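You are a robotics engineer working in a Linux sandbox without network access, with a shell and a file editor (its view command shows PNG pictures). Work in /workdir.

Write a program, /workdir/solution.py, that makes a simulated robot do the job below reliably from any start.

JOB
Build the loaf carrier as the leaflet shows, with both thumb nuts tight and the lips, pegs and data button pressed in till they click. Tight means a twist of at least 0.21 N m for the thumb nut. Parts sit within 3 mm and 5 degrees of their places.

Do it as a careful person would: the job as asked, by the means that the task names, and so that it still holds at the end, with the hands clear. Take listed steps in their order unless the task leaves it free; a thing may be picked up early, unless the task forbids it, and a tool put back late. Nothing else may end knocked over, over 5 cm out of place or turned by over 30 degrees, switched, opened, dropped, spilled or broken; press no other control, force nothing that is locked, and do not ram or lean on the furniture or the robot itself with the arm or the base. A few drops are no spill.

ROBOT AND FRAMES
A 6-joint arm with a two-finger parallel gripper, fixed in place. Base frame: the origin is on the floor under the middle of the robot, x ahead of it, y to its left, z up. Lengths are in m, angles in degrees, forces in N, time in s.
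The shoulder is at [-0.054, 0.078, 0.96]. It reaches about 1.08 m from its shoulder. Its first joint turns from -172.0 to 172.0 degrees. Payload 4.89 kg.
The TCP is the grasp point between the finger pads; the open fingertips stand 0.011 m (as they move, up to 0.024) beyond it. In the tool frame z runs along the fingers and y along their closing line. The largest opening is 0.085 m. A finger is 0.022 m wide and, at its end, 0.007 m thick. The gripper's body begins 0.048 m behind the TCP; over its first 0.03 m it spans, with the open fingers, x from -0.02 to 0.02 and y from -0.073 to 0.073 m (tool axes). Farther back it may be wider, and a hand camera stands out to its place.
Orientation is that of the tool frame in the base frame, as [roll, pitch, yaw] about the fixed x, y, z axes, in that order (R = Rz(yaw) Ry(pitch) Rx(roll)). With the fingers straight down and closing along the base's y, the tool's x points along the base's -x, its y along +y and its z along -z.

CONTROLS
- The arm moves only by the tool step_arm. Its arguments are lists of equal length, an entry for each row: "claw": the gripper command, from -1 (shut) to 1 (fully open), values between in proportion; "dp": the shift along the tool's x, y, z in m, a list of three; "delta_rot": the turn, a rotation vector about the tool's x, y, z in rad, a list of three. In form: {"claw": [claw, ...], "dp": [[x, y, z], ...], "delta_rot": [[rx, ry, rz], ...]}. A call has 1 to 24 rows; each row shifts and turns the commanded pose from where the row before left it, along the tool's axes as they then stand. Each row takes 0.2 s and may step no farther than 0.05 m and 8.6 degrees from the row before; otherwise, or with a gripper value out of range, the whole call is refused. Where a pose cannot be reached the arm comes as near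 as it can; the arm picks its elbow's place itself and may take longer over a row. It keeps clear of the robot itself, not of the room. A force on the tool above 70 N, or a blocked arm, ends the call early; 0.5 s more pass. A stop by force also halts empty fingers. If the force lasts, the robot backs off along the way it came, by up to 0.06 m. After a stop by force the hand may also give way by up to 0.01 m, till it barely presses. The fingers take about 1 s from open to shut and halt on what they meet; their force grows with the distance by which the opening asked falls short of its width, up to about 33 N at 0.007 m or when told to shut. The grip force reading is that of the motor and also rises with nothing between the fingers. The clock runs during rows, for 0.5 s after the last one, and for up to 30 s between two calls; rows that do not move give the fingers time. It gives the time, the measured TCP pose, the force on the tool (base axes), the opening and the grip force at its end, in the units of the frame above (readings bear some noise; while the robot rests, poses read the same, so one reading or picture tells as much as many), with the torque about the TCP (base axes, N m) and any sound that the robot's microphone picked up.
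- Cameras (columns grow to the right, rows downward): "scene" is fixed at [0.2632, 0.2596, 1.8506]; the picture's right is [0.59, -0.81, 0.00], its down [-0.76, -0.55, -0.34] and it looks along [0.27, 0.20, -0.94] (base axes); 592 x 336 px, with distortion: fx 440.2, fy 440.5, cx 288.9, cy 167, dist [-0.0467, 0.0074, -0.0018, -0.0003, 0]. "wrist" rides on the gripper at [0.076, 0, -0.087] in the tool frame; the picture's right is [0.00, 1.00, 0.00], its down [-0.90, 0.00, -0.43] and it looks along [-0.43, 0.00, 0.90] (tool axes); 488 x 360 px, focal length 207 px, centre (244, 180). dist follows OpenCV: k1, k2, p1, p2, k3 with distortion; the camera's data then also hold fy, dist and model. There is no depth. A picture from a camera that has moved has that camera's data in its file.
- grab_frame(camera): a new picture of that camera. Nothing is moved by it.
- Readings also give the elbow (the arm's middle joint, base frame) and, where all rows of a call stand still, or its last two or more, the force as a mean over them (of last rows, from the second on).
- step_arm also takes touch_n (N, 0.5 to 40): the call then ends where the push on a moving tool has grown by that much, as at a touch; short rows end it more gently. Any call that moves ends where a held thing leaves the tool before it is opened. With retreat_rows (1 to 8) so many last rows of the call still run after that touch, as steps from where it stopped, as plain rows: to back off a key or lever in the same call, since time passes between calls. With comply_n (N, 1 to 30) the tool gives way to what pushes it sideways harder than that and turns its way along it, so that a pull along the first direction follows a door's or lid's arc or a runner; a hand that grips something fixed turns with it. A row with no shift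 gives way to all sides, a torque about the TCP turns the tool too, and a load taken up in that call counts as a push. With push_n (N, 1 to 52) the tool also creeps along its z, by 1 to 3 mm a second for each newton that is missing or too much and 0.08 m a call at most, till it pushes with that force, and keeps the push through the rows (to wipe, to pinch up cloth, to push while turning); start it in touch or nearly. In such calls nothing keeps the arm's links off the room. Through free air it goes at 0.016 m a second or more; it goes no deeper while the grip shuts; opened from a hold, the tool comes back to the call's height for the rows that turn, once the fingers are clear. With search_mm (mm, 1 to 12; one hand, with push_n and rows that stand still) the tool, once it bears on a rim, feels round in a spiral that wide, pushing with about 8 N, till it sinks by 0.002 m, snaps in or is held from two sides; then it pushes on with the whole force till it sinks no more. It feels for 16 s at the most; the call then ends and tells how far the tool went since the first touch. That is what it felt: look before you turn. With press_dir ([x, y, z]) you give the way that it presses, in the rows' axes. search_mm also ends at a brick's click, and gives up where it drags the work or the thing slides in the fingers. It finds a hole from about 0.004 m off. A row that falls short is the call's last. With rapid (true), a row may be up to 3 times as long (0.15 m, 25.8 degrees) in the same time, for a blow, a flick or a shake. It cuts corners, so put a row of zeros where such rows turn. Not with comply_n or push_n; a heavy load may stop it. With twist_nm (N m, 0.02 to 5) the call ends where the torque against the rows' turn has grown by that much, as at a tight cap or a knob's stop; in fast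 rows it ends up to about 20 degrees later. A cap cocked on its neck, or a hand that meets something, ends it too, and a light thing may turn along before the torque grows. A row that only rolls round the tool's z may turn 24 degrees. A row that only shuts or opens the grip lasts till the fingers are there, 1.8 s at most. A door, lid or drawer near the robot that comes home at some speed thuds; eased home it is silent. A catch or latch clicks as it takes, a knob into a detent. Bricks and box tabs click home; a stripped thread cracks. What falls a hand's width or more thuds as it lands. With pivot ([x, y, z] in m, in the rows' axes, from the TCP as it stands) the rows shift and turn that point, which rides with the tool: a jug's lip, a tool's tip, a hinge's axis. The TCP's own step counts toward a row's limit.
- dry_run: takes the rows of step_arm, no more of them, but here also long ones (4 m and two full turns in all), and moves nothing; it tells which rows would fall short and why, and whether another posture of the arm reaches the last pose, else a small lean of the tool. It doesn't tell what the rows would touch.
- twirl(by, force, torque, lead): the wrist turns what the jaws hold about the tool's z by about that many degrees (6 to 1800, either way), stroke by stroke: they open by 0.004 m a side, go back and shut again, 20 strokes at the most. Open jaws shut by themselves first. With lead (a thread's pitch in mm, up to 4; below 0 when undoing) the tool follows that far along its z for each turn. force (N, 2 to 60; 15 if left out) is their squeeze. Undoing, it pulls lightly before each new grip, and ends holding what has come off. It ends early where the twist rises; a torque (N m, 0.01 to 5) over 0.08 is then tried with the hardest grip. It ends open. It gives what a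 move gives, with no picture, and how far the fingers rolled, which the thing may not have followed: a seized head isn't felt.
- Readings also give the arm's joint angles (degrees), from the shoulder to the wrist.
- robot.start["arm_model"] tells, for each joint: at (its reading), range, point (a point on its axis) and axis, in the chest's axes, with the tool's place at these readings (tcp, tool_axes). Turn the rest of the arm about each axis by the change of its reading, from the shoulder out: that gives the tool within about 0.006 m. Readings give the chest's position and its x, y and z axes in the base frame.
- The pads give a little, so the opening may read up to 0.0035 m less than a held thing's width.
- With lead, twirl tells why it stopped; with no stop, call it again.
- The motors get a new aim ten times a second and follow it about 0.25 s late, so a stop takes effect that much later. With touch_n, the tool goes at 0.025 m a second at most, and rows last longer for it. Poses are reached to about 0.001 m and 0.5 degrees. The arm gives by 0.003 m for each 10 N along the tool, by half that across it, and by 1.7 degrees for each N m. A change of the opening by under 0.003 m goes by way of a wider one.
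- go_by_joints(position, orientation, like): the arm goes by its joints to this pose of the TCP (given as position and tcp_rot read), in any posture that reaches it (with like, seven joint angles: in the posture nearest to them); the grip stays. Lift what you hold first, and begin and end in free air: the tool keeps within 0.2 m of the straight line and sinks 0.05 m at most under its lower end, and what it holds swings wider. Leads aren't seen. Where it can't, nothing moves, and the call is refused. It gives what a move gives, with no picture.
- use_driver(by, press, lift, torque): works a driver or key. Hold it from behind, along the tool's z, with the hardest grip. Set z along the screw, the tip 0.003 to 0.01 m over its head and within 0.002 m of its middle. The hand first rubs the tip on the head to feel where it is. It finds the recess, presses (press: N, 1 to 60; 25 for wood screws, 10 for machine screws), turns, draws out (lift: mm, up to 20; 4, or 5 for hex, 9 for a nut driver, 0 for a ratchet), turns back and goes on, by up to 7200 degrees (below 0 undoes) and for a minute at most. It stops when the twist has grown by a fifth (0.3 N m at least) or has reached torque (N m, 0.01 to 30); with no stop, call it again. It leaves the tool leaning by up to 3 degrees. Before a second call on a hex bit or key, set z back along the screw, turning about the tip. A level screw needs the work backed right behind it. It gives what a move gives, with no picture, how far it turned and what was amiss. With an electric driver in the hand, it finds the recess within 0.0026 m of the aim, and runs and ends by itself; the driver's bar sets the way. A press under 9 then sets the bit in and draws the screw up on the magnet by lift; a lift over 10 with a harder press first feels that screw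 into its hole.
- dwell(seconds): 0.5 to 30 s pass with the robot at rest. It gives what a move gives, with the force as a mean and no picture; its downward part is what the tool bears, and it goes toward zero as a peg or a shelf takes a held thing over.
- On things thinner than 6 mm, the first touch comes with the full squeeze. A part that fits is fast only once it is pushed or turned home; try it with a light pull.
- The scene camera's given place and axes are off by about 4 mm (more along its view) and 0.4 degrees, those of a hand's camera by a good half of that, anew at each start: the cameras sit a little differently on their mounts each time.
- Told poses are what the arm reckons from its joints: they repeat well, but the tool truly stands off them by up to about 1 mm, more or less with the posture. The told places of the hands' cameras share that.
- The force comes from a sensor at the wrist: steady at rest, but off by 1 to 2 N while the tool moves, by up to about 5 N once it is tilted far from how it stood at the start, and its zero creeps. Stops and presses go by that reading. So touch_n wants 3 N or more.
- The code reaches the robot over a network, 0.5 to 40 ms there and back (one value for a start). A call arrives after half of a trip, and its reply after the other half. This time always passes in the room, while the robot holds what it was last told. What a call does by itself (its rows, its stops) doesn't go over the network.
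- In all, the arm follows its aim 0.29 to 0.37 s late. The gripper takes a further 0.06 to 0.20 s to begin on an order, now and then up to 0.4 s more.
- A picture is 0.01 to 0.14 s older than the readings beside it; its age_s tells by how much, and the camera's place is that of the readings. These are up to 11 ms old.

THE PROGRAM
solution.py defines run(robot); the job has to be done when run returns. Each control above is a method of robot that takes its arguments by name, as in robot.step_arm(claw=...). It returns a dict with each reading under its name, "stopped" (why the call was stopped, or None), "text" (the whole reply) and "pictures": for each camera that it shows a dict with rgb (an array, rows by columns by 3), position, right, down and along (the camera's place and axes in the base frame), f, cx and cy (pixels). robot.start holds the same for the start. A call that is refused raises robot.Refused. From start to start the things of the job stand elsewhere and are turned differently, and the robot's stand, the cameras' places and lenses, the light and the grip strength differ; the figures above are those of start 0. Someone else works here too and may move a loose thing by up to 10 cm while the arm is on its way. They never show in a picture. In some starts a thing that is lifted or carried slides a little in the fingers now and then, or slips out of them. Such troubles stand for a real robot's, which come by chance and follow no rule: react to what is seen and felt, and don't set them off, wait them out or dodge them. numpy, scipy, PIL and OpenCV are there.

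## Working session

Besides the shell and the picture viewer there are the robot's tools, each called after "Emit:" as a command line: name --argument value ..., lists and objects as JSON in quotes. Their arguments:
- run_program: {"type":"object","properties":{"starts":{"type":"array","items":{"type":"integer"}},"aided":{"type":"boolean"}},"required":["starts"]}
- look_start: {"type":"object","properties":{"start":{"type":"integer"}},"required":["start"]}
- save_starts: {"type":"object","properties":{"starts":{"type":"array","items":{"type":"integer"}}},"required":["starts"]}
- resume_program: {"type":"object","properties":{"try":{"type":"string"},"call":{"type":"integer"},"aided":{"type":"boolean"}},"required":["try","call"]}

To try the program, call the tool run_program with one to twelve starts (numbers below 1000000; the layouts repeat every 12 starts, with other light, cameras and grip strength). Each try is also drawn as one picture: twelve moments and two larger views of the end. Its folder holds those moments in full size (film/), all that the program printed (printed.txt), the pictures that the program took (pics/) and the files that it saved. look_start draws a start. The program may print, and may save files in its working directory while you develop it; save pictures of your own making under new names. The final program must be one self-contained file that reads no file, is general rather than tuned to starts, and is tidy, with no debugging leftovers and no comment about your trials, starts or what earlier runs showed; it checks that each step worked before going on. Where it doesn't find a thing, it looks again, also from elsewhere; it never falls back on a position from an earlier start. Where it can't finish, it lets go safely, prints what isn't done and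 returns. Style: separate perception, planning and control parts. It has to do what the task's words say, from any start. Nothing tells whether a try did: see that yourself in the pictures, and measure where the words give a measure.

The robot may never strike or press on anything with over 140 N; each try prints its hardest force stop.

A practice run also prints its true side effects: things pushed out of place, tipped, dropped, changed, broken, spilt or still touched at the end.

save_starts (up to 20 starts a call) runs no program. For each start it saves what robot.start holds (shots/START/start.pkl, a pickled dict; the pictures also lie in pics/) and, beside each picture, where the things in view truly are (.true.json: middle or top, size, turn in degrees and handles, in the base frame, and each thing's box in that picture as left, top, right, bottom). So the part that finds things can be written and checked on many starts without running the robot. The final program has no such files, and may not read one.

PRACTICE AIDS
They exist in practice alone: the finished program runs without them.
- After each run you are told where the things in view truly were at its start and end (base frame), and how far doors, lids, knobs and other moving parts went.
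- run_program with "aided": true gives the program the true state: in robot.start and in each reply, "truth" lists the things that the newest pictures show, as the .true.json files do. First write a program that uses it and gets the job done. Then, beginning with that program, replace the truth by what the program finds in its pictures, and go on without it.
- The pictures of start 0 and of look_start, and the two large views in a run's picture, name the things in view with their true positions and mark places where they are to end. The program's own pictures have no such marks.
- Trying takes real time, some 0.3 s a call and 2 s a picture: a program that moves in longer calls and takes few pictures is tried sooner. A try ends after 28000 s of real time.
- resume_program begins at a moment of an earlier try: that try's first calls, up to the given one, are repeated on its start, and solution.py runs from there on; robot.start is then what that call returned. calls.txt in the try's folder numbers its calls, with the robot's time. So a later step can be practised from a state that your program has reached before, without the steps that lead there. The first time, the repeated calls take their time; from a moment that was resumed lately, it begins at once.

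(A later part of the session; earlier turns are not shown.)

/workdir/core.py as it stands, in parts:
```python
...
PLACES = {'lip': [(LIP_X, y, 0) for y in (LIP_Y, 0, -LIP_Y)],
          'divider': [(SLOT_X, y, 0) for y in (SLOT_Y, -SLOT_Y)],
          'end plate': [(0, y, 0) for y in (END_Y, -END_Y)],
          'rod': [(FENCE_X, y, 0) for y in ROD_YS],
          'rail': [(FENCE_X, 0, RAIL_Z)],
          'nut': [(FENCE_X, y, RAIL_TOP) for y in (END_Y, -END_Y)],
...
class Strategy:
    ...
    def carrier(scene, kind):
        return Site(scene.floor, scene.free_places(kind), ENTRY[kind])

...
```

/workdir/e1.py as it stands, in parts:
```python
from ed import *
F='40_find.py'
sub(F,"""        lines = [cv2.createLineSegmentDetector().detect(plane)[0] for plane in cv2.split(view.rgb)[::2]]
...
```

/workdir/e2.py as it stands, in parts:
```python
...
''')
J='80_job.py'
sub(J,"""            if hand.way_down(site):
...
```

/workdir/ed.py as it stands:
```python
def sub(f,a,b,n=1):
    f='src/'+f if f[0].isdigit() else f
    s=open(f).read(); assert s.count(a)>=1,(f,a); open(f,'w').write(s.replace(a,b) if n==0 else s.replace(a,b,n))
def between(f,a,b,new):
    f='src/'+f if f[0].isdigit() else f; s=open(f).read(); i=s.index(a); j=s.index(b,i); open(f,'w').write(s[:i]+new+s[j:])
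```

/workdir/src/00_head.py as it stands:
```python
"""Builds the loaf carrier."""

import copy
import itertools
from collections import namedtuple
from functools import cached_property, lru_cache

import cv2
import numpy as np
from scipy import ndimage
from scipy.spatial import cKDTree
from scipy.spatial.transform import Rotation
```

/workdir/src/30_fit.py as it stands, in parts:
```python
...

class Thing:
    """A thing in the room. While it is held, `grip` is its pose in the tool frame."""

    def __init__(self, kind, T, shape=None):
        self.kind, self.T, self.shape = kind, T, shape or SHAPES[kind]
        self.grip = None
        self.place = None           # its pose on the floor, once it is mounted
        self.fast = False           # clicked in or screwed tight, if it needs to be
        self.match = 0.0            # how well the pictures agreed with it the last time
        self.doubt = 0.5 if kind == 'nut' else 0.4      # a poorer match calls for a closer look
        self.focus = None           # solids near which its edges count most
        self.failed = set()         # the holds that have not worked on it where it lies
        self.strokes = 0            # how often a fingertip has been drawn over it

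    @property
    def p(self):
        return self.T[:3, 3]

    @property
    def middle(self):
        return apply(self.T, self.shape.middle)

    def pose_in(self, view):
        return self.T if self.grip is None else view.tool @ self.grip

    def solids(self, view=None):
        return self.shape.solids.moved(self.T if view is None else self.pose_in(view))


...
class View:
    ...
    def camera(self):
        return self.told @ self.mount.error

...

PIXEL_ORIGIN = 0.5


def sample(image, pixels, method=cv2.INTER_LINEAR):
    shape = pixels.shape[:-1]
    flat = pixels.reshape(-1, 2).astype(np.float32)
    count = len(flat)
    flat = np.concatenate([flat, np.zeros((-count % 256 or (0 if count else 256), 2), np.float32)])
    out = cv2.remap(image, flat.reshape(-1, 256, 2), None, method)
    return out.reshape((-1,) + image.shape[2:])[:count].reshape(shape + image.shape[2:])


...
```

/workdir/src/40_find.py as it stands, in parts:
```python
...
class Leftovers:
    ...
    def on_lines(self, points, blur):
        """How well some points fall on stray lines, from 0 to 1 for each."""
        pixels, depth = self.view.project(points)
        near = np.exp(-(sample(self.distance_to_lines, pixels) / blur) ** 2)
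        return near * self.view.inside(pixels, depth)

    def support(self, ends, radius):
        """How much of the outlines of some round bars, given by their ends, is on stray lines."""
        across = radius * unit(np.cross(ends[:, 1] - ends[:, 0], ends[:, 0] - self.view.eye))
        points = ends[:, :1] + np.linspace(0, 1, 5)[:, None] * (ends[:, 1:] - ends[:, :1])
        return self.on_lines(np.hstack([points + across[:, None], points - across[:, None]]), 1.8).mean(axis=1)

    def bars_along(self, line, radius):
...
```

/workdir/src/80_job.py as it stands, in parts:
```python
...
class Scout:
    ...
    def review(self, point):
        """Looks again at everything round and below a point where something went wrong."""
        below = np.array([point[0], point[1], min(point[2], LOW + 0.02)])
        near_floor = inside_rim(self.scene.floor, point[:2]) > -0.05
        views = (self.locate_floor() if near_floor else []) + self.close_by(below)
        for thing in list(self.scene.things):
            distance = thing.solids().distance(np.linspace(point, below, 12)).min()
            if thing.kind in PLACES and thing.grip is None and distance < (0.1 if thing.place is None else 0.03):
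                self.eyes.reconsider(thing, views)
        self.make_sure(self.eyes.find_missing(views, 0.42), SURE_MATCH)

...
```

```bash
cd /workdir; cat src/45_scene.py
```

```text
# ======================================================================
# Perception, part 3: keeping track of the scene
# ======================================================================

class Scene:
    """What is believed to stand where."""

    def __init__(self, things=(), bench=None):
        self.things, self.bench = list(things), bench
        self.phantoms = []          # parts that were believed in, but were not there

    def loose(self, *kinds):
        return [t for t in self.things if t.kind in kinds and t.place is None]

    def mounted(self, *kinds):
        return [t for t in self.things if t.place is not None and t.kind in (kinds or PLACES)]

    def one(self, kind):
        return next(iter(self.loose(kind)), None)

    @property
    def floor(self):
        return self.one('floor')

    def missing(self, kind):
        return len(PLACES[kind]) - len(self.loose(kind)) - len(self.mounted(kind))

    def strike_off(self, thing):
        self.things.remove(thing)
        self.phantoms.append(thing)

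    def is_phantom(self, thing):
        return thing.match < FINE_MATCH + 0.05 and any(
            t.kind == thing.kind and t.solids().distance([thing.middle])[0] < 0.004 for t in self.phantoms)

    def free_places(self, kind):
        taken = [t.place for t in self.mounted(kind)]
        return [pose(p) for p in PLACES[kind] if not any(np.allclose(pose(p), T) for T in taken)]

    def free_slots(self, kind):
        """The rack that has slots for a kind of part, and those of them that are empty."""
        for name, slots in SLOTS.items():
            rack, poses = self.one(name), [pose(p) for k, p in slots if k == kind]
            if rack and poses:
                standing = [t.p for t in self.loose(kind) if t.grip is None]
                return rack, [T for T in poses if all(np.linalg.norm((rack.T @ T)[:3, 3] - p) > 0.01
                                                      for p in standing)]
        return None, []

    def mount(self, thing, place, fast=False):
        thing.place, thing.T = pose(place[:3, 3]), self.floor.T @ pose(place[:3, 3])
        thing.fast = fast or thing.kind not in SNAPS + ('nut',)

    def set_floor(self, T):
        self.floor.T = T
        for thing in self.mounted():
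            thing.T = T @ thing.place

    def assembly(self):
        """The floor with all that is fast on it as one thing, and the other things."""
        shape, fast = Shape().add(SHAPES['floor'], np.eye(4)), [t for t in self.mounted() if t.fast]
        for thing in fast:
            shape.add(thing.shape, thing.place)
        return (Thing('floor', self.floor.T, shape),
                [t for t in self.things if t is not self.floor and t not in fast])


FIXTURES = ('floor', 'rail', 'rod rack', 'plate rack', 'leaflet')
WORKSPACE = ((0.1, -1.1), (1.3, 1.2))
FLOOR_MATCH = 0.3
SEATED = 0.002
SLIDE_MARGIN = 0.035    # how much better a view has to agree with a slide than with none
PINCH = np.array([0, 0, 0.012])     # where the pads bear, in the tool frame


def unlikeliness(offsets, *sigmas):
    """A sweep's penalty for offsets that are large beside the expected ones."""
    return 0.3 * ((offsets / sigmas) ** 2).sum(axis=1)


class Eyes:
    """Takes pictures with the hand's camera and keeps the scene up to date with them."""

    def __init__(self, robot, arm, scene):
        self.robot, self.arm, self.scene, self.mount = robot, arm, scene, Mount()
        first = View(robot.start['pictures']['wrist'], arm.tool, arm.opening, self.mount)
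        self.seat = inverse(arm.tool) @ first.told
        self.palette = None

    def look(self):
        picture = self.robot.grab_frame(camera='wrist')['pictures']['wrist']
        view = View(picture, None, self.arm.opening, self.mount)
        view.tool = view.told @ inverse(self.seat)
        for thing in self.scene.things:
            thing.T = thing.pose_in(view)
        return view

    # ---- finding --------------------------------------------------------

    def find_fixtures(self, views):
        """Finds the bench and the large things on it. Returns the kinds that are still missing."""
        scene, self.palette = self.scene, Palette(views)
        finder = Finder(self.palette, views, scene.things)
        scene.bench = finder.overview(*WORKSPACE, 0.004).bench()
        for kind in FIXTURES:
            T = None if scene.one(kind) else finder.fixture(
                kind, stocked(kind), finder.overview(*WORKSPACE, 0.004), scene.bench)
            if T is not None:
                scene.things += [Thing(kind, T)] + [Thing('rest', T)] * (kind == 'rail')
                scene.things += [Thing(part, T @ pose(p)) for part, p in STOCK.get(kind, ())]
        return [kind for kind in FIXTURES if not scene.one(kind)]

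    def calibrate(self, views):
        """Fits the camera's seat to the open pads and the large things, then the others one by one."""
        pads = Thing('pads', views[0].tool, PADS)
        pads.grip = np.eye(4)
        offsets = grid((0.005, 0.0005), (0.005, 0.0005), (0.011, 0.001), *[(0, 1)] * 3)
        offsets[:, :3] = offsets[:, :3] @ self.seat[:3, :3].T
        sweep(pads, views[::3], (), motions(offsets, PINCH))
        self.mount.error = inverse(pads.grip @ self.seat) @ self.seat @ self.mount.error
        pads.grip = np.eye(4)
        large = self.scene.loose('floor', 'rod rack', 'plate rack', 'end plate')
        priors = {t: on_bench(t, rise=0.00005, tilt=0.01) for t in large}
        fit({pads: freedom(0, 0), **priors}, views, self.scene.things, (5, 3, 2, 2, 1.5, 1.5), self.mount)
        for thing in self.scene.things:
            if thing not in large:
                self.track(thing, nearest_views(views, thing.middle, 6), 0.006)

    def find_missing(self, views, least=POOR_MATCH):
        """Adds as many of the missing parts as the views show, and returns them."""
        scene, known = self.scene, len(self.scene.things)
        finder = Finder(self.palette, views, scene.things)
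        for kind in PLACES:
            self._find_standing(kind, views)
            if scene.missing(kind):
                found = finder.parts(kind, scene.missing(kind), scene.bench)
                found = [t for t in found if t.match > least and not scene.is_phantom(t)]
                for thing in found[:scene.missing(kind)]:
                    thing.T = topped(thing, Z)
                    scene.things.append(thing)
        return scene.things[known:]

    def _find_standing(self, kind, views):
        """Adds missing parts that stand in a rack or in a free place of the carrier."""
        scene = self.scene
        rack, slots = scene.free_slots(kind)
        places = [(rack, T) for T in slots]
        if all(not scene.free_places(k) for k in itertools.takewhile(lambda k: k != kind, PLACES)):
            places += [(scene.floor, T) for T in scene.free_places(kind)]
        for base, T in places:
            thing = Thing(kind, base.T @ T)
            near = nearest_views(views, thing.middle, 4)
            height = self.height(thing, near) if scene.missing(kind) and near else None
            if height is not None and thing.match > GOOD_MATCH:
                scene.things.append(thing)
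                if base is scene.floor:
                    scene.mount(thing, T)
                    thing.fast &= height < SEATED

    def reconsider(self, thing, views):
        """Checks a part against some views. It is found anew if it has moved a little,
        and struck off if it is not there."""
        scene, near = self.scene, nearest_views(views, thing.middle, 4)
        if not near:
            return
        if thing.place is not None:
            height = self.height(thing, near)
            if height is None:
                scene.things.remove(thing)
            elif height > SEATED:
                thing.fast = False
        elif self.track(thing, near) < FINE_MATCH + 0.05 or thing.kind in STUBBY:
            scene.things.remove(thing)
            found = Finder(self.palette, views, scene.things).part_at(thing.kind, thing.middle[:2])
            if found and found.match > thing.match + 0.03 and not scene.is_phantom(found):
                if np.linalg.norm(found.middle - thing.middle) > 0.008:
                    thing.failed = set()
                thing.T, thing.match = topped(found, thing.T[:3, 2]), found.match
            if thing.match > POOR_MATCH:
                scene.things.append(thing)
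            else:
                scene.phantoms.append(thing)

    def find_floor(self, views):
        """Finds the floor anew after it has been moved far. Tells whether it was found."""
        whole, others = self.scene.assembly()
        finder = Finder(self.palette, views, others)
        T = finder.fixture('floor', whole.shape, finder.overview(*WORKSPACE, 0.004), self.scene.bench)
        if T is not None:
            self.scene.set_floor(T)
        return T is not None

    # ---- tracking -------------------------------------------------------

    def shows(self, view, thing):
        """Tells whether a fair part of a thing is in view."""
        others = Solids.join(t.solids() for t in self.scene.things if t is not thing)
        return np.mean(self.palette.at(view, apply(thing.T, thing.shape.skin), others) != UNKNOWN) > 0.3

    def track(self, thing, views, reach=0.004):
        """Corrects the pose of a thing that should be about where it is believed to be."""
        if not views:
            return 0.0
        size = np.linalg.norm(np.ptp(apply(thing.T, thing.shape.skin)[:, :2], axis=0))
        spin = 0 if thing.kind in ROUND and tilt(thing.T) < 8 else min(np.degrees(reach / size), 6)
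        offsets = slid(reach, reach / 5, spin=spin)
        sweep(thing, views, self.scene.things, motions(offsets, thing.middle),
              unlikeliness(offsets, reach / 3, reach / 3, 1, 1, 1, spin + 0.01))
        fit({thing: on_bench(thing, reach / 4, spin / 2, 0.0001, 0.02)}, views, self.scene.things,
            (1.5, 1.2))
        thing.match = self.palette.likeness(thing, views, self.scene.things)
        return thing.match

    def track_floor(self, views, reach=0.003, spin=0.15, focus=None):
        """Corrects the floor's pose. Returns the share of its edges that were found, or None
        if it should not be in view at all."""
        whole, others = self.scene.assembly()
        whole.focus = focus
        if scores(whole, views, others, STAY)[1] < 10:
            return None
        offsets = slid(reach, min(reach / 4, 0.0015), spin=spin * (spin > 0.3))
        sweep(whole, views, others, motions(offsets, whole.p),
              unlikeliness(offsets, reach / 3, reach / 3, 1, 1, 1, spin))
        fit({whole: on_bench(whole, reach / 2, spin, 0.00003, 0.003)}, views, others,
            (2.5, 1.5, 1.2) if reach > 0.005 else (1.5, 1.2))
        match = sweep(whole, views, others, STAY)
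        if match > FLOOR_MATCH:
            self.scene.set_floor(whole.T)
        return match

    def height(self, thing, views):
        """How far a part stands above its pose, up to its entry; None if it is not there."""
        probe, others = Thing(thing.kind, thing.T), [t for t in self.scene.things if t is not thing]
        offsets = grid((0.0008, 0.0008), (0.0008, 0.0008), (0.018, 0.0006), *[(0, 1)] * 3)
        offsets = offsets[(offsets[:, 2] > -0.002) & (offsets[:, 2] < ENTRY[thing.kind] + 0.001)]
        sweep(probe, views, others, motions(offsets, probe.p),
              unlikeliness(offsets, 0.0004, 0.0004, 0.01, 1, 1, 1))
        thing.match = self.palette.likeness(probe, views, others)
        return probe.p[2] - thing.p[2] if thing.match > POOR_MATCH else None


class Grip:
    """Follows the pose of a held part in the fingers. The pads centre and square the part,
    so it can only shift and turn in the plane between them."""

    def __init__(self, thing, others):
        self.thing, self.others, self.start, self.views = thing, others, thing.grip, []
        self.touched = False        # whether it has been pushed against something since the last view

    def update(self, view):
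        """Takes in a new view. Tells whether the part has slid since the one before."""
        thing = self.thing
        near = grid((0.002, 0.0004), (0, 1), (0.0008, 0.0004), (0, 1), (0.3, 0.3), (0, 1))
        crosswise = thing.kind == 'rod' and abs(thing.grip[0, 2]) > 0.5
        if crosswise:       # it may stand out to one side, and its gleam looks like its edges
            wobble = np.arange(-3, 3.1, 0.5)[:, None] * np.r_[0, 0, 0, np.cross(Y, thing.grip[:3, 2])]
            near = (near[:, None] + wobble).reshape(-1, 6)
        stay, merit = self._best(view, near, unlikeliness(near, 0.006, 1, 0.004, 8, 2, 8))
        slide, rival = self._best(view, *self._slides([v.tool for v in self.views[-1:] + [view]]))
        has_slid = rival > merit + SLIDE_MARGIN * (3 if crosswise else 1)
        if has_slid or not self.views:
            self.start, self.views = (slide if has_slid else stay) @ thing.grip, []
        self.views, self.touched = self.views[-2:] + [view], False
        thing.grip = self.start
        prior = freedom((0.0005, 0.0002, 0.0005), (0.1, 0.5 if has_slid else 0.1, 0.2),
                        axes=thing.grip[:3, :3].T, pivot=apply(inverse(thing.grip), PINCH))
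        fit({thing: prior}, self.views, self.others, (1.5, 1.2))
        if has_slid:
            self.start = thing.grip
        thing.match = sweep(thing, [view], self.others, STAY)
        return has_slid

    def _best(self, view, offsets, costs):
        """The best move in the fingers near one of some offsets, and its merit."""
        def merits():
            total, count = scores(self.thing, [view], self.others, motions(offsets, PINCH))
            return total / count - costs

        best = np.argsort(-merits())[:60]
        fine = grid((0.00025, 0.00025), (0, 1), (0.00025, 0.00025), (0, 1), (0.2, 0.2), (0, 1))
        offsets = (offsets[best, None] + fine).reshape(-1, 6)
        costs = (costs[best, None] + unlikeliness(fine, 0.006, 1, 0.006, 1, 5, 1)).ravel()
        merit = merits()
        return motions(offsets[[merit.argmax()]], PINCH)[0], merit.max()

    def _slides(self, tools):
        """The ways in which the part may have slid between some tool poses, and their costs.
        Its weight draws it down and turns it; a push may also drive it up."""
        downs = np.array([unit(-T[2, :3] * (1, 0, 1)) for T in tools])
        arm = apply(self.thing.grip, self.thing.shape.middle) - PINCH
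        swing = min(0.4 + 300 * np.abs(np.cross(downs, arm)[:, 1]).max() + 6 * self.touched, 10)
        stray = 0.001 + 0.002 * np.linalg.norm(downs[0] - downs[-1])
        offsets = grid((2.5 * stray, 0.0007), (0, 1), (0.024, 0.0007), (0, 1),
                       (3 * swing, min(swing / 2, 0.7)), (0, 1))
        offsets = offsets[offsets[:, 2] > (-0.014 if self.touched else -0.001)]
        cost = unlikeliness(offsets, 8 * stray, 1, 0.1, 1, 8 * swing, 1)
        down = unit(downs.sum(axis=0))
        offsets[:, :3] = offsets[:, :3] @ [np.cross(Y, down), Y, down]
        return offsets, cost
```

```bash
cd /workdir; cp -r src src_bak9; python - <<'E'
from ed import *
sub('30_fit.py','''

PIXEL_ORIGIN = 0.5


def sample''','''

def sample''')
sub('30_fit.py','''class Thing:
    """A thing in the room.''','''PIXEL_ORIGIN = 0.5      # the cameras' data count from a pixel's corner, arrays from its middle


class Thing:
    """A thing in the room.''')
sub('40_find.py','''        return self.on_lines(np.hstack([points + across[:, None], points - across[:, None]]), 1.8).mean(axis=1)
''','''        outlines = np.hstack([points + across[:, None], points - across[:, None]])
        return self.on_lines(outlines, 1.8).mean(axis=1)
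''')
sub('80_job.py','''            if thing.kind in PLACES and thing.grip is None and distance < (0.1 if thing.place is None else 0.03):
''','''            reach = 0.1 if thing.place is None else 0.03
            if thing.kind in PLACES and thing.grip is None and distance < reach:
''')
sub('00_head.py','''"""Builds the loaf carrier."""
''','''"""Builds the loaf carrier in the leaflet's order: lips, dividers, end plates, rods, rail,
thumb nuts, data button and pegs.

Perception fits the known shapes of the parts to pictures of the hand's camera. Planning picks
holds and free ways that the arm can reach. Control takes each part, fits it by feel and checks
by sound, torque and a look that it sits. After a setback the robot looks again and goes on from
what it sees. Lengths are in m, angles in degrees, forces in N.
"""
''')
E
awk 'length>110{print FILENAME":"FNR": "length}' src/*.py; ./build.sh devrun.py; (timeout 280 python fake.py 18 2>&1 | tail -5) & (timeout 280 python fake.py 22 2>&1 | tail -5); wait
```

```text
#434 The loaf carrier is built.
#459 The loaf carrier is built.
```

Emit:
run_program --starts '[216,217,218,219,220,221,222,223,224,225,226,227]' --aided true

```text
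start 216: the program ran to its end; ended at 1089 s after 417 calls; force stops 0; side effects: none; picture: runs/032_start216/film.png
truly, at the start (base frame, m): carrier floor middle [0.656, 0.44, 0.819], turned -89.0 degrees; end plate middle [0.66, 0.81, 0.802], turned -90.0 degrees; divider middle [0.49, 0.81, 0.787], turned -90.0 degrees; end plate middle [0.66, 0.73, 0.802], turned -90.0 degrees; divider middle [0.49, 0.73, 0.787], turned -90.0 degrees; fence rod middle [0.615, 0.138, 0.814], turned -90.0 degrees; fence rod middle [0.615, 0.08, 0.814], turned -90.0 degrees; fence rod middle [0.615, 0.022, 0.814], turned -90.0 degrees; fence rod middle [0.675, 0.138, 0.814], turned -90.0 degrees; fence rod middle [0.675, 0.08, 0.814], turned -90.0 degrees; fence rod middle [0.675, 0.022, 0.814], turned -90.0 degrees; top rail middle [0.455, 0.425, 0.756], turned -90.0 degrees; lip strip middle [0.399, 0.695, 0.748], turned -87.0 degrees; lip strip middle [0.486, 0.655, 0.748], turned 2.0 degrees; lip strip middle [0.52, 0.299, 0.748], turned 74.0 degrees; thumb nut middle [0.419, 0.415, 0.749], turned -143.0 degrees
truly, at the end (base frame, m): carrier floor middle [0.644, 0.433, 0.819], turned -86.0 degrees; end plate middle [0.63, 0.628, 0.815], turned -86.0 degrees; divider middle [0.636, 0.497, 0.788], turned 94.0 degrees; end plate middle [0.658, 0.237, 0.815], turned -86.0 degrees; divider middle [0.644, 0.369, 0.788], turned -86.0 degrees; fence rod middle [0.692, 0.405, 0.815], turned -71.0 degrees; fence rod middle [0.688, 0.469, 0.815], turned -56.0 degrees; fence rod middle [0.684, 0.532, 0.815], turned -41.0 degrees; fence rod middle [0.701, 0.277, 0.815], turned -26.0 degrees; fence rod middle [0.678, 0.596, 0.815], turned -11.0 degrees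; fence rod middle [0.696, 0.341, 0.815], turned -56.0 degrees; top rail middle [0.689, 0.436, 0.877], turned -86.0 degrees; lip strip middle [0.587, 0.429, 0.765], turned -86.0 degrees; lip strip middle [0.596, 0.301, 0.765], turned 94.0 degrees; lip strip middle [0.578, 0.557, 0.765], turned 94.0 degrees; thumb nut middle [0.703, 0.241, 0.89], turned 160.0 degrees
#417 The loaf carrier is built.
#417 END t1089 calls 417

start 217: the program ran to its end; ended at 685 s after 340 calls; force stops 0; side effects: wc divider0 on the floor; picture: runs/032_start217/film.png
truly, at the start (base frame, m): carrier floor middle [0.752, 0.403, 0.819], turned -89.0 degrees; end plate middle [0.76, 0.76, 0.802], turned -90.0 degrees; divider middle [0.59, 0.76, 0.787], turned -90.0 degrees; end plate middle [0.76, 0.68, 0.802], turned -90.0 degrees; divider middle [0.59, 0.68, 0.787], turned -90.0 degrees; fence rod middle [0.715, 0.088, 0.814], turned -90.0 degrees; fence rod middle [0.715, 0.03, 0.814], turned -90.0 degrees; fence rod middle [0.715, -0.028, 0.814], turned -90.0 degrees; fence rod middle [0.775, 0.088, 0.814], turned -90.0 degrees; fence rod middle [0.775, 0.03, 0.814], turned -90.0 degrees; fence rod middle [0.775, -0.028, 0.814], turned -90.0 degrees; top rail middle [0.555, 0.375, 0.756], turned -90.0 degrees; lip strip middle [0.622, 0.502, 0.748], turned -87.0 degrees; lip strip middle [0.883, 0.589, 0.748], turned -84.0 degrees; lip strip middle [0.85, 0.217, 0.748], turned 82.0 degrees; thumb nut middle [0.703, -0.106, 0.749], turned -62.0 degrees
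truly, at the end (base frame, m): carrier floor middle [0.715, 0.378, 0.819], turned -79.0 degrees; end plate middle [0.76, 0.76, 0.802], turned -90.0 degrees; end plate middle [0.76, 0.68, 0.802], turned -90.0 degrees; divider middle [0.723, 0.315, 0.788], turned -79.0 degrees; fence rod middle [0.715, 0.088, 0.814], turned -90.0 degrees; fence rod middle [0.715, 0.03, 0.814], turned -90.0 degrees; fence rod middle [0.715, -0.028, 0.814], turned -90.0 degrees; fence rod middle [0.775, 0.088, 0.814], turned -90.0 degrees; fence rod middle [0.775, 0.03, 0.814], turned -90.0 degrees; fence rod middle [0.775, -0.028, 0.814], turned -90.0 degrees; top rail middle [0.555, 0.375, 0.756], turned -90.0 degrees; lip strip middle [0.634, 0.492, 0.765], turned -79.0 degrees; lip strip middle [0.684, 0.241, 0.765], turned -79.0 degrees; lip strip middle [0.659, 0.367, 0.765], turned 101.0 degrees; thumb nut middle [0.703, -0.106, 0.749], turned -62.0 degrees; lifting peg middle [0.62, -0.106, 0.758], turned 56.0 degrees
#50 Setback: the lip is not between the fingers.
#83 Setback: a part has slipped in the fingers.
#231 Setback: a part has slipped in the fingers.
#339 Stopping: a divider is nowhere to be seen.
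#340 Not mounted and fast: 1 x divider, 2 x end plate, 6 x rod, 1 x rail, 2 x nut, 1 x button, 2 x peg.
#340 END t685 calls 340

start 218: the program ran to its end; ended at 1117 s after 441 calls; force stops 0; side effects: none; picture: runs/032_start218/film.png
truly, at the start (base frame, m): carrier floor middle [0.65, 0.425, 0.819], turned -90.0 degrees; end plate middle [0.66, 0.81, 0.802], turned -90.0 degrees; divider middle [0.49, 0.81, 0.787], turned -90.0 degrees; end plate middle [0.66, 0.73, 0.802], turned -90.0 degrees; divider middle [0.49, 0.73, 0.787], turned -90.0 degrees; fence rod middle [0.615, 0.138, 0.814], turned -90.0 degrees; fence rod middle [0.615, 0.08, 0.814], turned -90.0 degrees; fence rod middle [0.615, 0.022, 0.814], turned -90.0 degrees; fence rod middle [0.675, 0.138, 0.814], turned -90.0 degrees; fence rod middle [0.675, 0.08, 0.814], turned -90.0 degrees; fence rod middle [0.675, 0.022, 0.814], turned -90.0 degrees; top rail middle [0.455, 0.425, 0.756], turned -90.0 degrees; lip strip middle [0.497, 0.902, 0.748], turned -53.0 degrees; lip strip middle [0.612, 0.653, 0.748], turned -177.0 degrees; lip strip middle [0.67, 0.183, 0.748], turned 159.0 degrees; thumb nut middle [0.623, -0.019, 0.749], turned -115.0 degrees
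truly, at the end (base frame, m): carrier floor middle [0.644, 0.424, 0.819], turned -89.0 degrees; end plate middle [0.639, 0.62, 0.815], turned -88.0 degrees; divider middle [0.638, 0.488, 0.788], turned 91.0 degrees; end plate middle [0.649, 0.228, 0.815], turned -88.0 degrees; divider middle [0.642, 0.36, 0.788], turned -89.0 degrees; fence rod middle [0.691, 0.393, 0.815], turned -74.0 degrees; fence rod middle [0.69, 0.458, 0.815], turned -57.0 degrees; fence rod middle [0.688, 0.522, 0.815], turned -43.0 degrees; fence rod middle [0.694, 0.266, 0.815], turned -148.0 degrees; fence rod middle [0.686, 0.586, 0.815], turned -28.0 degrees; fence rod middle [0.693, 0.329, 0.815], turned -61.0 degrees; top rail middle [0.69, 0.425, 0.877], turned -88.0 degrees; lip strip middle [0.591, 0.295, 0.765], turned -89.0 degrees; lip strip middle [0.587, 0.423, 0.765], turned -89.0 degrees; lip strip middle [0.584, 0.551, 0.765], turned -88.0 degrees; thumb nut middle [0.685, 0.621, 0.89], turned -25.0 degrees
#441 The loaf carrier is built.
#441 END t1116 calls 441

start 219: the program ran to its end; ended at 1090 s after 444 calls; force stops 0; side effects: none; picture: runs/032_start219/film.png
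truly, at the start (base frame, m): carrier floor middle [0.714, 0.358, 0.819], turned -89.0 degrees; end plate middle [0.71, 0.76, 0.802], turned -90.0 degrees; divider middle [0.54, 0.76, 0.787], turned -90.0 degrees; end plate middle [0.71, 0.68, 0.802], turned -90.0 degrees; divider middle [0.54, 0.68, 0.787], turned -90.0 degrees; fence rod middle [0.665, 0.088, 0.814], turned -90.0 degrees; fence rod middle [0.665, 0.03, 0.814], turned -90.0 degrees; fence rod middle [0.665, -0.028, 0.814], turned -90.0 degrees; fence rod middle [0.725, 0.088, 0.814], turned -90.0 degrees; fence rod middle [0.725, 0.03, 0.814], turned -90.0 degrees; fence rod middle [0.725, -0.028, 0.814], turned -90.0 degrees; top rail middle [0.505, 0.375, 0.756], turned -90.0 degrees; lip strip middle [0.582, 0.521, 0.748], turned -112.0 degrees; lip strip middle [0.814, 0.224, 0.748], turned -91.0 degrees; lip strip middle [0.579, -0.127, 0.748], turned -38.0 degrees; thumb nut middle [0.544, 0.042, 0.765], turned -18.0 degrees
truly, at the end (base frame, m): carrier floor middle [0.708, 0.356, 0.819], turned -87.0 degrees; end plate middle [0.699, 0.552, 0.815], turned -87.0 degrees; divider middle [0.702, 0.42, 0.788], turned 92.0 degrees; end plate middle [0.717, 0.16, 0.815], turned -87.0 degrees; divider middle [0.707, 0.293, 0.788], turned -87.0 degrees; fence rod middle [0.756, 0.327, 0.815], turned -72.0 degrees; fence rod middle [0.753, 0.39, 0.815], turned -57.0 degrees; fence rod middle [0.75, 0.455, 0.815], turned -57.0 degrees; fence rod middle [0.762, 0.199, 0.815], turned -41.0 degrees; fence rod middle [0.759, 0.263, 0.815], turned -57.0 degrees; fence rod middle [0.747, 0.518, 0.815], turned -15.0 degrees; top rail middle [0.754, 0.359, 0.877], turned -87.0 degrees; lip strip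 middle [0.651, 0.354, 0.765], turned -88.0 degrees; lip strip middle [0.657, 0.226, 0.765], turned -87.0 degrees; lip strip middle [0.645, 0.481, 0.765], turned 93.0 degrees; thumb nut middle [0.745, 0.554, 0.89], turned -141.0 degrees
#444 The loaf carrier is built.
#444 END t1090 calls 444

start 220: the program ran to its end; ended at 1168 s after 487 calls; force stops 0; side effects: none; picture: runs/032_start220/film.png
truly, at the start (base frame, m): carrier floor middle [0.75, 0.375, 0.819], turned -90.0 degrees; end plate middle [0.76, 0.76, 0.802], turned -90.0 degrees; divider middle [0.59, 0.76, 0.787], turned -90.0 degrees; end plate middle [0.76, 0.68, 0.802], turned -90.0 degrees; divider middle [0.59, 0.68, 0.787], turned -90.0 degrees; fence rod middle [0.715, 0.088, 0.814], turned -90.0 degrees; fence rod middle [0.715, 0.03, 0.814], turned -90.0 degrees; fence rod middle [0.715, -0.028, 0.814], turned -90.0 degrees; fence rod middle [0.775, 0.088, 0.814], turned -90.0 degrees; fence rod middle [0.775, 0.03, 0.814], turned -90.0 degrees; fence rod middle [0.775, -0.028, 0.814], turned -90.0 degrees; top rail middle [0.555, 0.375, 0.756], turned -90.0 degrees; lip strip middle [0.628, 0.617, 0.748], turned 169.0 degrees; lip strip middle [0.617, 0.415, 0.748], turned -66.0 degrees; lip strip middle [0.926, 0.126, 0.748], turned -1.0 degrees; thumb nut middle [0.82, -0.063, 0.749], turned 0.0 degrees
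truly, at the end (base frame, m): carrier floor middle [0.725, 0.352, 0.819], turned -84.0 degrees; end plate middle [0.705, 0.547, 0.815], turned -84.0 degrees; divider middle [0.715, 0.415, 0.788], turned 96.0 degrees; end plate middle [0.745, 0.157, 0.815], turned -84.0 degrees; divider middle [0.728, 0.288, 0.788], turned -84.0 degrees; fence rod middle [0.768, 0.388, 0.815], turned -54.0 degrees; fence rod middle [0.761, 0.452, 0.815], turned -55.0 degrees; fence rod middle [0.788, 0.197, 0.815], turned -144.0 degrees; fence rod middle [0.781, 0.261, 0.815], turned -69.0 degrees; fence rod middle [0.755, 0.515, 0.815], turned 6.0 degrees; top rail middle [0.771, 0.355, 0.877], turned -84.0 degrees; lip strip middle [0.669, 0.346, 0.765], turned -84.0 degrees; lip strip middle [0.656, 0.473, 0.765], turned -84.0 degrees; lip strip middle [0.682, 0.218, 0.765], turned 96.0 degrees; thumb nut middle [0.751, 0.551, 0.89], turned -111.0 degrees; lifting peg middle [0.764, 0.419, 0.891], turned -68.0 degrees
#344 Setback: the nut is not between the fingers.
#487 The loaf carrier is built.
#487 END t1168 calls 487

start 221: the program ran to its end; ended at 1060 s after 501 calls; force stops 0; side effects: none; picture: runs/032_start221/film.png
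truly, at the start (base frame, m): carrier floor middle [0.654, 0.462, 0.819], turned -91.0 degrees; end plate middle [0.66, 0.81, 0.802], turned -90.0 degrees; divider middle [0.49, 0.81, 0.787], turned -90.0 degrees; end plate middle [0.66, 0.73, 0.802], turned -90.0 degrees; divider middle [0.49, 0.73, 0.787], turned -90.0 degrees; fence rod middle [0.615, 0.138, 0.814], turned -90.0 degrees; fence rod middle [0.615, 0.08, 0.814], turned -90.0 degrees; fence rod middle [0.615, 0.022, 0.814], turned -90.0 degrees; fence rod middle [0.675, 0.138, 0.814], turned -90.0 degrees; fence rod middle [0.675, 0.08, 0.814], turned -90.0 degrees; fence rod middle [0.675, 0.022, 0.814], turned -90.0 degrees; top rail middle [0.455, 0.425, 0.756], turned -90.0 degrees; lip strip middle [0.522, 0.603, 0.748], turned -83.0 degrees; lip strip middle [0.546, 0.328, 0.748], turned -84.0 degrees; lip strip middle [0.838, 0.094, 0.748], turned -50.0 degrees; thumb nut middle [0.508, 0.072, 0.765], turned -172.0 degrees
truly, at the end (base frame, m): carrier floor middle [0.631, 0.443, 0.819], turned -87.0 degrees; end plate middle [0.62, 0.638, 0.815], turned -87.0 degrees; divider middle [0.623, 0.507, 0.788], turned 93.0 degrees; end plate middle [0.642, 0.247, 0.815], turned -87.0 degrees; divider middle [0.63, 0.378, 0.788], turned -87.0 degrees; fence rod middle [0.686, 0.414, 0.815], turned -76.0 degrees; fence rod middle [0.675, 0.478, 0.815], turned -47.0 degrees; fence rod middle [0.671, 0.542, 0.815], turned -43.0 degrees; fence rod middle [0.677, 0.285, 0.815], turned -144.0 degrees; fence rod middle [0.667, 0.606, 0.815], turned 3.0 degrees; fence rod middle [0.68, 0.35, 0.815], turned -54.0 degrees; top rail middle [0.715, 0.403, 0.844], turned -100.0 degrees; lip strip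 middle [0.574, 0.44, 0.765], turned -87.0 degrees; lip strip middle [0.566, 0.567, 0.765], turned -87.0 degrees; lip strip middle [0.581, 0.312, 0.765], turned 93.0 degrees; thumb nut middle [0.508, 0.072, 0.765], turned -172.0 degrees
#139 Setback: a part has slipped in the fingers.
#329 Setback: a part has slipped in the fingers.
#382 Setback: the rail does not go in.
#384 Setback: a part has slipped in the fingers.
#500 Stopping: a rail is nowhere to be seen.
#501 Not mounted and fast: 1 x rail, 2 x nut, 1 x button, 2 x peg.
#501 END t1060 calls 501

start 222: the program ran to its end; ended at 1190 s after 488 calls; force stops 0; side effects: none; picture: runs/032_start222/film.png
truly, at the start (base frame, m): carrier floor middle [0.75, 0.406, 0.819], turned -89.0 degrees; end plate middle [0.76, 0.81, 0.802], turned -90.0 degrees; divider middle [0.59, 0.81, 0.787], turned -90.0 degrees; end plate middle [0.76, 0.73, 0.802], turned -90.0 degrees; divider middle [0.59, 0.73, 0.787], turned -90.0 degrees; fence rod middle [0.715, 0.138, 0.814], turned -90.0 degrees; fence rod middle [0.715, 0.08, 0.814], turned -90.0 degrees; fence rod middle [0.715, 0.022, 0.814], turned -90.0 degrees; fence rod middle [0.775, 0.138, 0.814], turned -90.0 degrees; fence rod middle [0.775, 0.08, 0.814], turned -90.0 degrees; fence rod middle [0.775, 0.022, 0.814], turned -90.0 degrees; top rail middle [0.555, 0.425, 0.756], turned -90.0 degrees; lip strip middle [0.836, 0.648, 0.748], turned 176.0 degrees; lip strip middle [0.852, 0.442, 0.748], turned 95.0 degrees; lip strip middle [0.617, 0.55, 0.748], turned -81.0 degrees; thumb nut middle [0.553, -0.015, 0.752], turned -57.0 degrees
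truly, at the end (base frame, m): carrier floor middle [0.713, 0.391, 0.819], turned -78.0 degrees; end plate middle [0.754, 0.199, 0.815], turned -78.0 degrees; divider middle [0.695, 0.452, 0.788], turned -78.0 degrees; end plate middle [0.673, 0.583, 0.815], turned -78.0 degrees; divider middle [0.722, 0.327, 0.788], turned 102.0 degrees; fence rod middle [0.765, 0.369, 0.815], turned -78.0 degrees; fence rod middle [0.752, 0.431, 0.815], turned -63.0 degrees; fence rod middle [0.739, 0.494, 0.815], turned -48.0 degrees; fence rod middle [0.792, 0.244, 0.815], turned -18.0 degrees; fence rod middle [0.725, 0.557, 0.815], turned -18.0 degrees; fence rod middle [0.778, 0.306, 0.815], turned -63.0 degrees; top rail middle [0.758, 0.4, 0.877], turned -78.0 degrees; lip strip middle [0.684, 0.254, 0.765], turned -78.0 degrees; lip strip middle [0.657, 0.379, 0.765], turned 102.0 degrees; lip strip middle [0.631, 0.504, 0.765], turned -78.0 degrees; thumb nut middle [0.717, 0.592, 0.89], turned 1.0 degrees
#291 Setback: the rod does not look as expected.
#488 The loaf carrier is built.
#488 END t1190 calls 488

start 223: the program ran to its end; ended at 1078 s after 434 calls; force stops 0; side effects: none; picture: runs/032_start223/film.png
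truly, at the start (base frame, m): carrier floor middle [0.65, 0.375, 0.819], turned -90.0 degrees; end plate middle [0.66, 0.76, 0.802], turned -90.0 degrees; divider middle [0.49, 0.76, 0.787], turned -90.0 degrees; end plate middle [0.66, 0.68, 0.802], turned -90.0 degrees; divider middle [0.49, 0.68, 0.787], turned -90.0 degrees; fence rod middle [0.615, 0.088, 0.814], turned -90.0 degrees; fence rod middle [0.615, 0.03, 0.814], turned -90.0 degrees; fence rod middle [0.615, -0.028, 0.814], turned -90.0 degrees; fence rod middle [0.675, 0.088, 0.814], turned -90.0 degrees; fence rod middle [0.675, 0.03, 0.814], turned -90.0 degrees; fence rod middle [0.675, -0.028, 0.814], turned -90.0 degrees; top rail middle [0.455, 0.375, 0.756], turned -90.0 degrees; lip strip middle [0.532, 0.448, 0.748], turned 74.0 degrees; lip strip middle [0.406, 0.475, 0.748], turned 85.0 degrees; lip strip middle [0.529, -0.128, 0.748], turned 176.0 degrees; thumb nut middle [0.716, 0.06, 0.749], turned 133.0 degrees
truly, at the end (base frame, m): carrier floor middle [0.65, 0.375, 0.819], turned -90.0 degrees; end plate middle [0.65, 0.572, 0.815], turned -90.0 degrees; divider middle [0.646, 0.439, 0.788], turned -90.0 degrees; end plate middle [0.649, 0.179, 0.815], turned -90.0 degrees; divider middle [0.646, 0.312, 0.788], turned -90.0 degrees; fence rod middle [0.696, 0.343, 0.815], turned -75.0 degrees; fence rod middle [0.696, 0.471, 0.815], turned -45.0 degrees; fence rod middle [0.696, 0.407, 0.815], turned -60.0 degrees; fence rod middle [0.695, 0.215, 0.815], turned -28.0 degrees; fence rod middle [0.696, 0.279, 0.815], turned -60.0 degrees; fence rod middle [0.696, 0.535, 0.815], turned -2.0 degrees; top rail middle [0.696, 0.375, 0.877], turned -90.0 degrees; lip strip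 middle [0.593, 0.247, 0.765], turned 90.0 degrees; lip strip middle [0.593, 0.375, 0.765], turned 90.0 degrees; lip strip middle [0.593, 0.503, 0.765], turned -90.0 degrees; thumb nut middle [0.696, 0.571, 0.89], turned 131.0 degrees
#434 The loaf carrier is built.
#434 END t1078 calls 434

start 224: the program ran to its end; ended at 1394 s after 610 calls; force stops 0; side effects: none; picture: runs/032_start224/film.png
truly, at the start (base frame, m): carrier floor middle [0.634, 0.499, 0.819], turned -88.0 degrees; end plate middle [0.66, 0.86, 0.802], turned -90.0 degrees; divider middle [0.49, 0.86, 0.787], turned -90.0 degrees; end plate middle [0.66, 0.78, 0.802], turned -90.0 degrees; divider middle [0.49, 0.78, 0.787], turned -90.0 degrees; fence rod middle [0.615, 0.188, 0.814], turned -90.0 degrees; fence rod middle [0.615, 0.13, 0.814], turned -90.0 degrees; fence rod middle [0.615, 0.072, 0.814], turned -90.0 degrees; fence rod middle [0.675, 0.188, 0.814], turned -90.0 degrees; fence rod middle [0.675, 0.13, 0.814], turned -90.0 degrees; fence rod middle [0.675, 0.072, 0.814], turned -90.0 degrees; top rail middle [0.455, 0.475, 0.756], turned -90.0 degrees; lip strip middle [0.514, 0.541, 0.748], turned -98.0 degrees; lip strip middle [0.397, 0.597, 0.748], turned -74.0 degrees; lip strip middle [0.519, 0.366, 0.748], turned -69.0 degrees; thumb nut middle [0.449, 0.009, 0.749], turned -74.0 degrees
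truly, at the end (base frame, m): carrier floor middle [0.612, 0.473, 0.819], turned -83.0 degrees; end plate middle [0.588, 0.668, 0.815], turned -83.0 degrees; divider middle [0.599, 0.536, 0.788], turned -83.0 degrees; divider middle [0.616, 0.409, 0.788], turned -83.0 degrees; fence rod middle [0.662, 0.447, 0.815], turned -68.0 degrees; fence rod middle [0.654, 0.511, 0.815], turned -53.0 degrees; fence rod middle [0.645, 0.573, 0.815], turned -65.0 degrees; fence rod middle [0.638, 0.637, 0.815], turned -8.0 degrees; top rail middle [0.658, 0.478, 0.877], turned -83.0 degrees; lip strip middle [0.555, 0.466, 0.765], turned -83.0 degrees; lip strip middle [0.539, 0.593, 0.765], turned -83.0 degrees; lip strip middle [0.571, 0.339, 0.765], turned -83.0 degrees; thumb nut middle [0.633, 0.673, 0.89], turned -92.0 degrees; lifting peg middle [0.666, 0.414, 0.891], turned -93.0 degrees; lifting peg middle [0.65, 0.542, 0.891], turned 25.0 degrees; data button middle [0.658, 0.478, 0.885], turned -70.0 degrees
#62 Setback: the lip does not look as expected.
#427 Setback: the nut is held askew.
#433 Setback: the nut has been put down unsteadily.
#490 Setback: the nut does not look as expected.
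#610 The loaf carrier is built.
#610 END t1394 calls 610

start 225: the program ran to its end; ended at 1318 s after 527 calls; force stops 0; side effects: none; picture: runs/032_start225/film.png
truly, at the start (base frame, m): carrier floor middle [0.581, 0.119, 0.819], turned -90.0 degrees; end plate middle [0.61, 0.51, 0.802], turned -90.0 degrees; divider middle [0.44, 0.51, 0.787], turned -90.0 degrees; end plate middle [0.61, 0.43, 0.802], turned -90.0 degrees; divider middle [0.44, 0.43, 0.787], turned -90.0 degrees; fence rod middle [0.565, -0.162, 0.814], turned -90.0 degrees; fence rod middle [0.565, -0.22, 0.814], turned -90.0 degrees; fence rod middle [0.565, -0.278, 0.814], turned -90.0 degrees; fence rod middle [0.625, -0.162, 0.814], turned -90.0 degrees; fence rod middle [0.625, -0.22, 0.814], turned -90.0 degrees; fence rod middle [0.625, -0.278, 0.814], turned -90.0 degrees; top rail middle [0.405, 0.125, 0.756], turned -90.0 degrees; lip strip middle [0.655, 0.358, 0.748], turned -172.0 degrees; lip strip middle [0.462, 0.258, 0.748], turned -74.0 degrees; lip strip middle [0.356, 0.228, 0.748], turned 88.0 degrees; thumb nut middle [0.624, -0.121, 0.749], turned 179.0 degrees
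truly, at the end (base frame, m): carrier floor middle [0.581, 0.12, 0.819], turned -90.0 degrees; end plate middle [0.581, -0.076, 0.815], turned -90.0 degrees; divider middle [0.576, 0.056, 0.788], turned -90.0 degrees; end plate middle [0.581, 0.315, 0.815], turned -90.0 degrees; divider middle [0.576, 0.183, 0.788], turned -90.0 degrees; fence rod middle [0.627, 0.215, 0.815], turned -45.0 degrees; fence rod middle [0.627, 0.088, 0.815], turned -45.0 degrees; fence rod middle [0.627, 0.024, 0.815], turned -75.0 degrees; fence rod middle [0.627, 0.28, 0.815], turned 0.0 degrees; fence rod middle [0.627, -0.041, 0.815], turned -105.0 degrees; top rail middle [0.627, 0.12, 0.877], turned -90.0 degrees; lip strip middle [0.524, 0.119, 0.765], turned 90.0 degrees; lip strip middle [0.524, -0.009, 0.765], turned 90.0 degrees; lip strip middle [0.523, 0.247, 0.765], turned 90.0 degrees; thumb nut middle [0.627, -0.076, 0.89], turned 43.0 degrees; lifting peg middle [0.626, 0.184, 0.891], turned 167.0 degrees
#104 Setback: the peg is not seen as it was put.
#476 Setback: the peg has slid in the fingers.
#527 The loaf carrier is built.
#527 END t1318 calls 527

start 226: the program ran to its end; ended at 1054 s after 422 calls; force stops 0; side effects: none; picture: runs/032_start226/film.png
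truly, at the start (base frame, m): carrier floor middle [0.628, 0.432, 0.819], turned -86.0 degrees; end plate middle [0.61, 0.81, 0.802], turned -90.0 degrees; divider middle [0.44, 0.81, 0.787], turned -90.0 degrees; end plate middle [0.61, 0.73, 0.802], turned -90.0 degrees; divider middle [0.44, 0.73, 0.787], turned -90.0 degrees; fence rod middle [0.565, 0.138, 0.814], turned -90.0 degrees; fence rod middle [0.565, 0.08, 0.814], turned -90.0 degrees; fence rod middle [0.565, 0.022, 0.814], turned -90.0 degrees; fence rod middle [0.625, 0.138, 0.814], turned -90.0 degrees; fence rod middle [0.625, 0.08, 0.814], turned -90.0 degrees; fence rod middle [0.625, 0.022, 0.814], turned -90.0 degrees; top rail middle [0.405, 0.425, 0.756], turned -90.0 degrees; lip strip middle [0.358, 0.613, 0.748], turned 85.0 degrees; lip strip middle [0.482, 0.406, 0.748], turned -132.0 degrees; lip strip middle [0.365, 0.139, 0.748], turned -72.0 degrees; thumb nut middle [0.459, 0.265, 0.749], turned -98.0 degrees
truly, at the end (base frame, m): carrier floor middle [0.627, 0.432, 0.819], turned -86.0 degrees; end plate middle [0.613, 0.627, 0.815], turned -86.0 degrees; divider middle [0.618, 0.496, 0.788], turned 94.0 degrees; end plate middle [0.641, 0.236, 0.815], turned -86.0 degrees; divider middle [0.628, 0.368, 0.788], turned -86.0 degrees; fence rod middle [0.676, 0.403, 0.815], turned -71.0 degrees; fence rod middle [0.671, 0.467, 0.815], turned -56.0 degrees; fence rod middle [0.666, 0.531, 0.815], turned -41.0 degrees; fence rod middle [0.685, 0.275, 0.815], turned -161.0 degrees; fence rod middle [0.661, 0.595, 0.815], turned -26.0 degrees; fence rod middle [0.68, 0.34, 0.815], turned -56.0 degrees; top rail middle [0.672, 0.436, 0.877], turned -86.0 degrees; lip strip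 middle [0.579, 0.3, 0.765], turned 94.0 degrees; lip strip middle [0.57, 0.428, 0.765], turned -86.0 degrees; lip strip middle [0.561, 0.555, 0.765], turned -86.0 degrees; thumb nut middle [0.659, 0.63, 0.89], turned -100.0 degrees
#422 The loaf carrier is built.
#422 END t1054 calls 422

start 227: the program ran to its end; ended at 1089 s after 434 calls; force stops 0; side effects: none; picture: runs/032_start227/film.png
truly, at the start (base frame, m): carrier floor middle [0.636, 0.37, 0.819], turned -90.0 degrees; end plate middle [0.61, 0.81, 0.802], turned -90.0 degrees; divider middle [0.44, 0.81, 0.787], turned -90.0 degrees; end plate middle [0.61, 0.73, 0.802], turned -90.0 degrees; divider middle [0.44, 0.73, 0.787], turned -90.0 degrees; fence rod middle [0.565, 0.138, 0.814], turned -90.0 degrees; fence rod middle [0.565, 0.08, 0.814], turned -90.0 degrees; fence rod middle [0.565, 0.022, 0.814], turned -90.0 degrees; fence rod middle [0.625, 0.138, 0.814], turned -90.0 degrees; fence rod middle [0.625, 0.08, 0.814], turned -90.0 degrees; fence rod middle [0.625, 0.022, 0.814], turned -90.0 degrees; top rail middle [0.405, 0.425, 0.756], turned -90.0 degrees; lip strip middle [0.502, 0.565, 0.748], turned 94.0 degrees; lip strip middle [0.464, 0.477, 0.748], turned -93.0 degrees; lip strip middle [0.531, 0.272, 0.748], turned -98.0 degrees; thumb nut middle [0.53, 0.377, 0.749], turned -157.0 degrees
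truly, at the end (base frame, m): carrier floor middle [0.635, 0.37, 0.819], turned -90.0 degrees; end plate middle [0.633, 0.174, 0.815], turned -90.0 degrees; divider middle [0.631, 0.434, 0.788], turned 89.0 degrees; end plate middle [0.636, 0.567, 0.815], turned -90.0 degrees; divider middle [0.63, 0.307, 0.788], turned -90.0 degrees; fence rod middle [0.681, 0.338, 0.815], turned -75.0 degrees; fence rod middle [0.681, 0.402, 0.815], turned -61.0 degrees; fence rod middle [0.681, 0.466, 0.815], turned -45.0 degrees; fence rod middle [0.679, 0.21, 0.815], turned 150.0 degrees; fence rod middle [0.682, 0.53, 0.815], turned -31.0 degrees; fence rod middle [0.68, 0.274, 0.815], turned -60.0 degrees; top rail middle [0.68, 0.37, 0.877], turned -90.0 degrees; lip strip middle [0.578, 0.37, 0.765], turned 89.0 degrees; lip strip middle [0.579, 0.498, 0.765], turned -90.0 degrees; lip strip middle [0.577, 0.242, 0.765], turned 89.0 degrees; thumb nut middle [0.682, 0.566, 0.89], turned 120.0 degrees
#53 Setback: the lip does not look as expected.
#434 The loaf carrier is built.
#434 END t1089 calls 434
```

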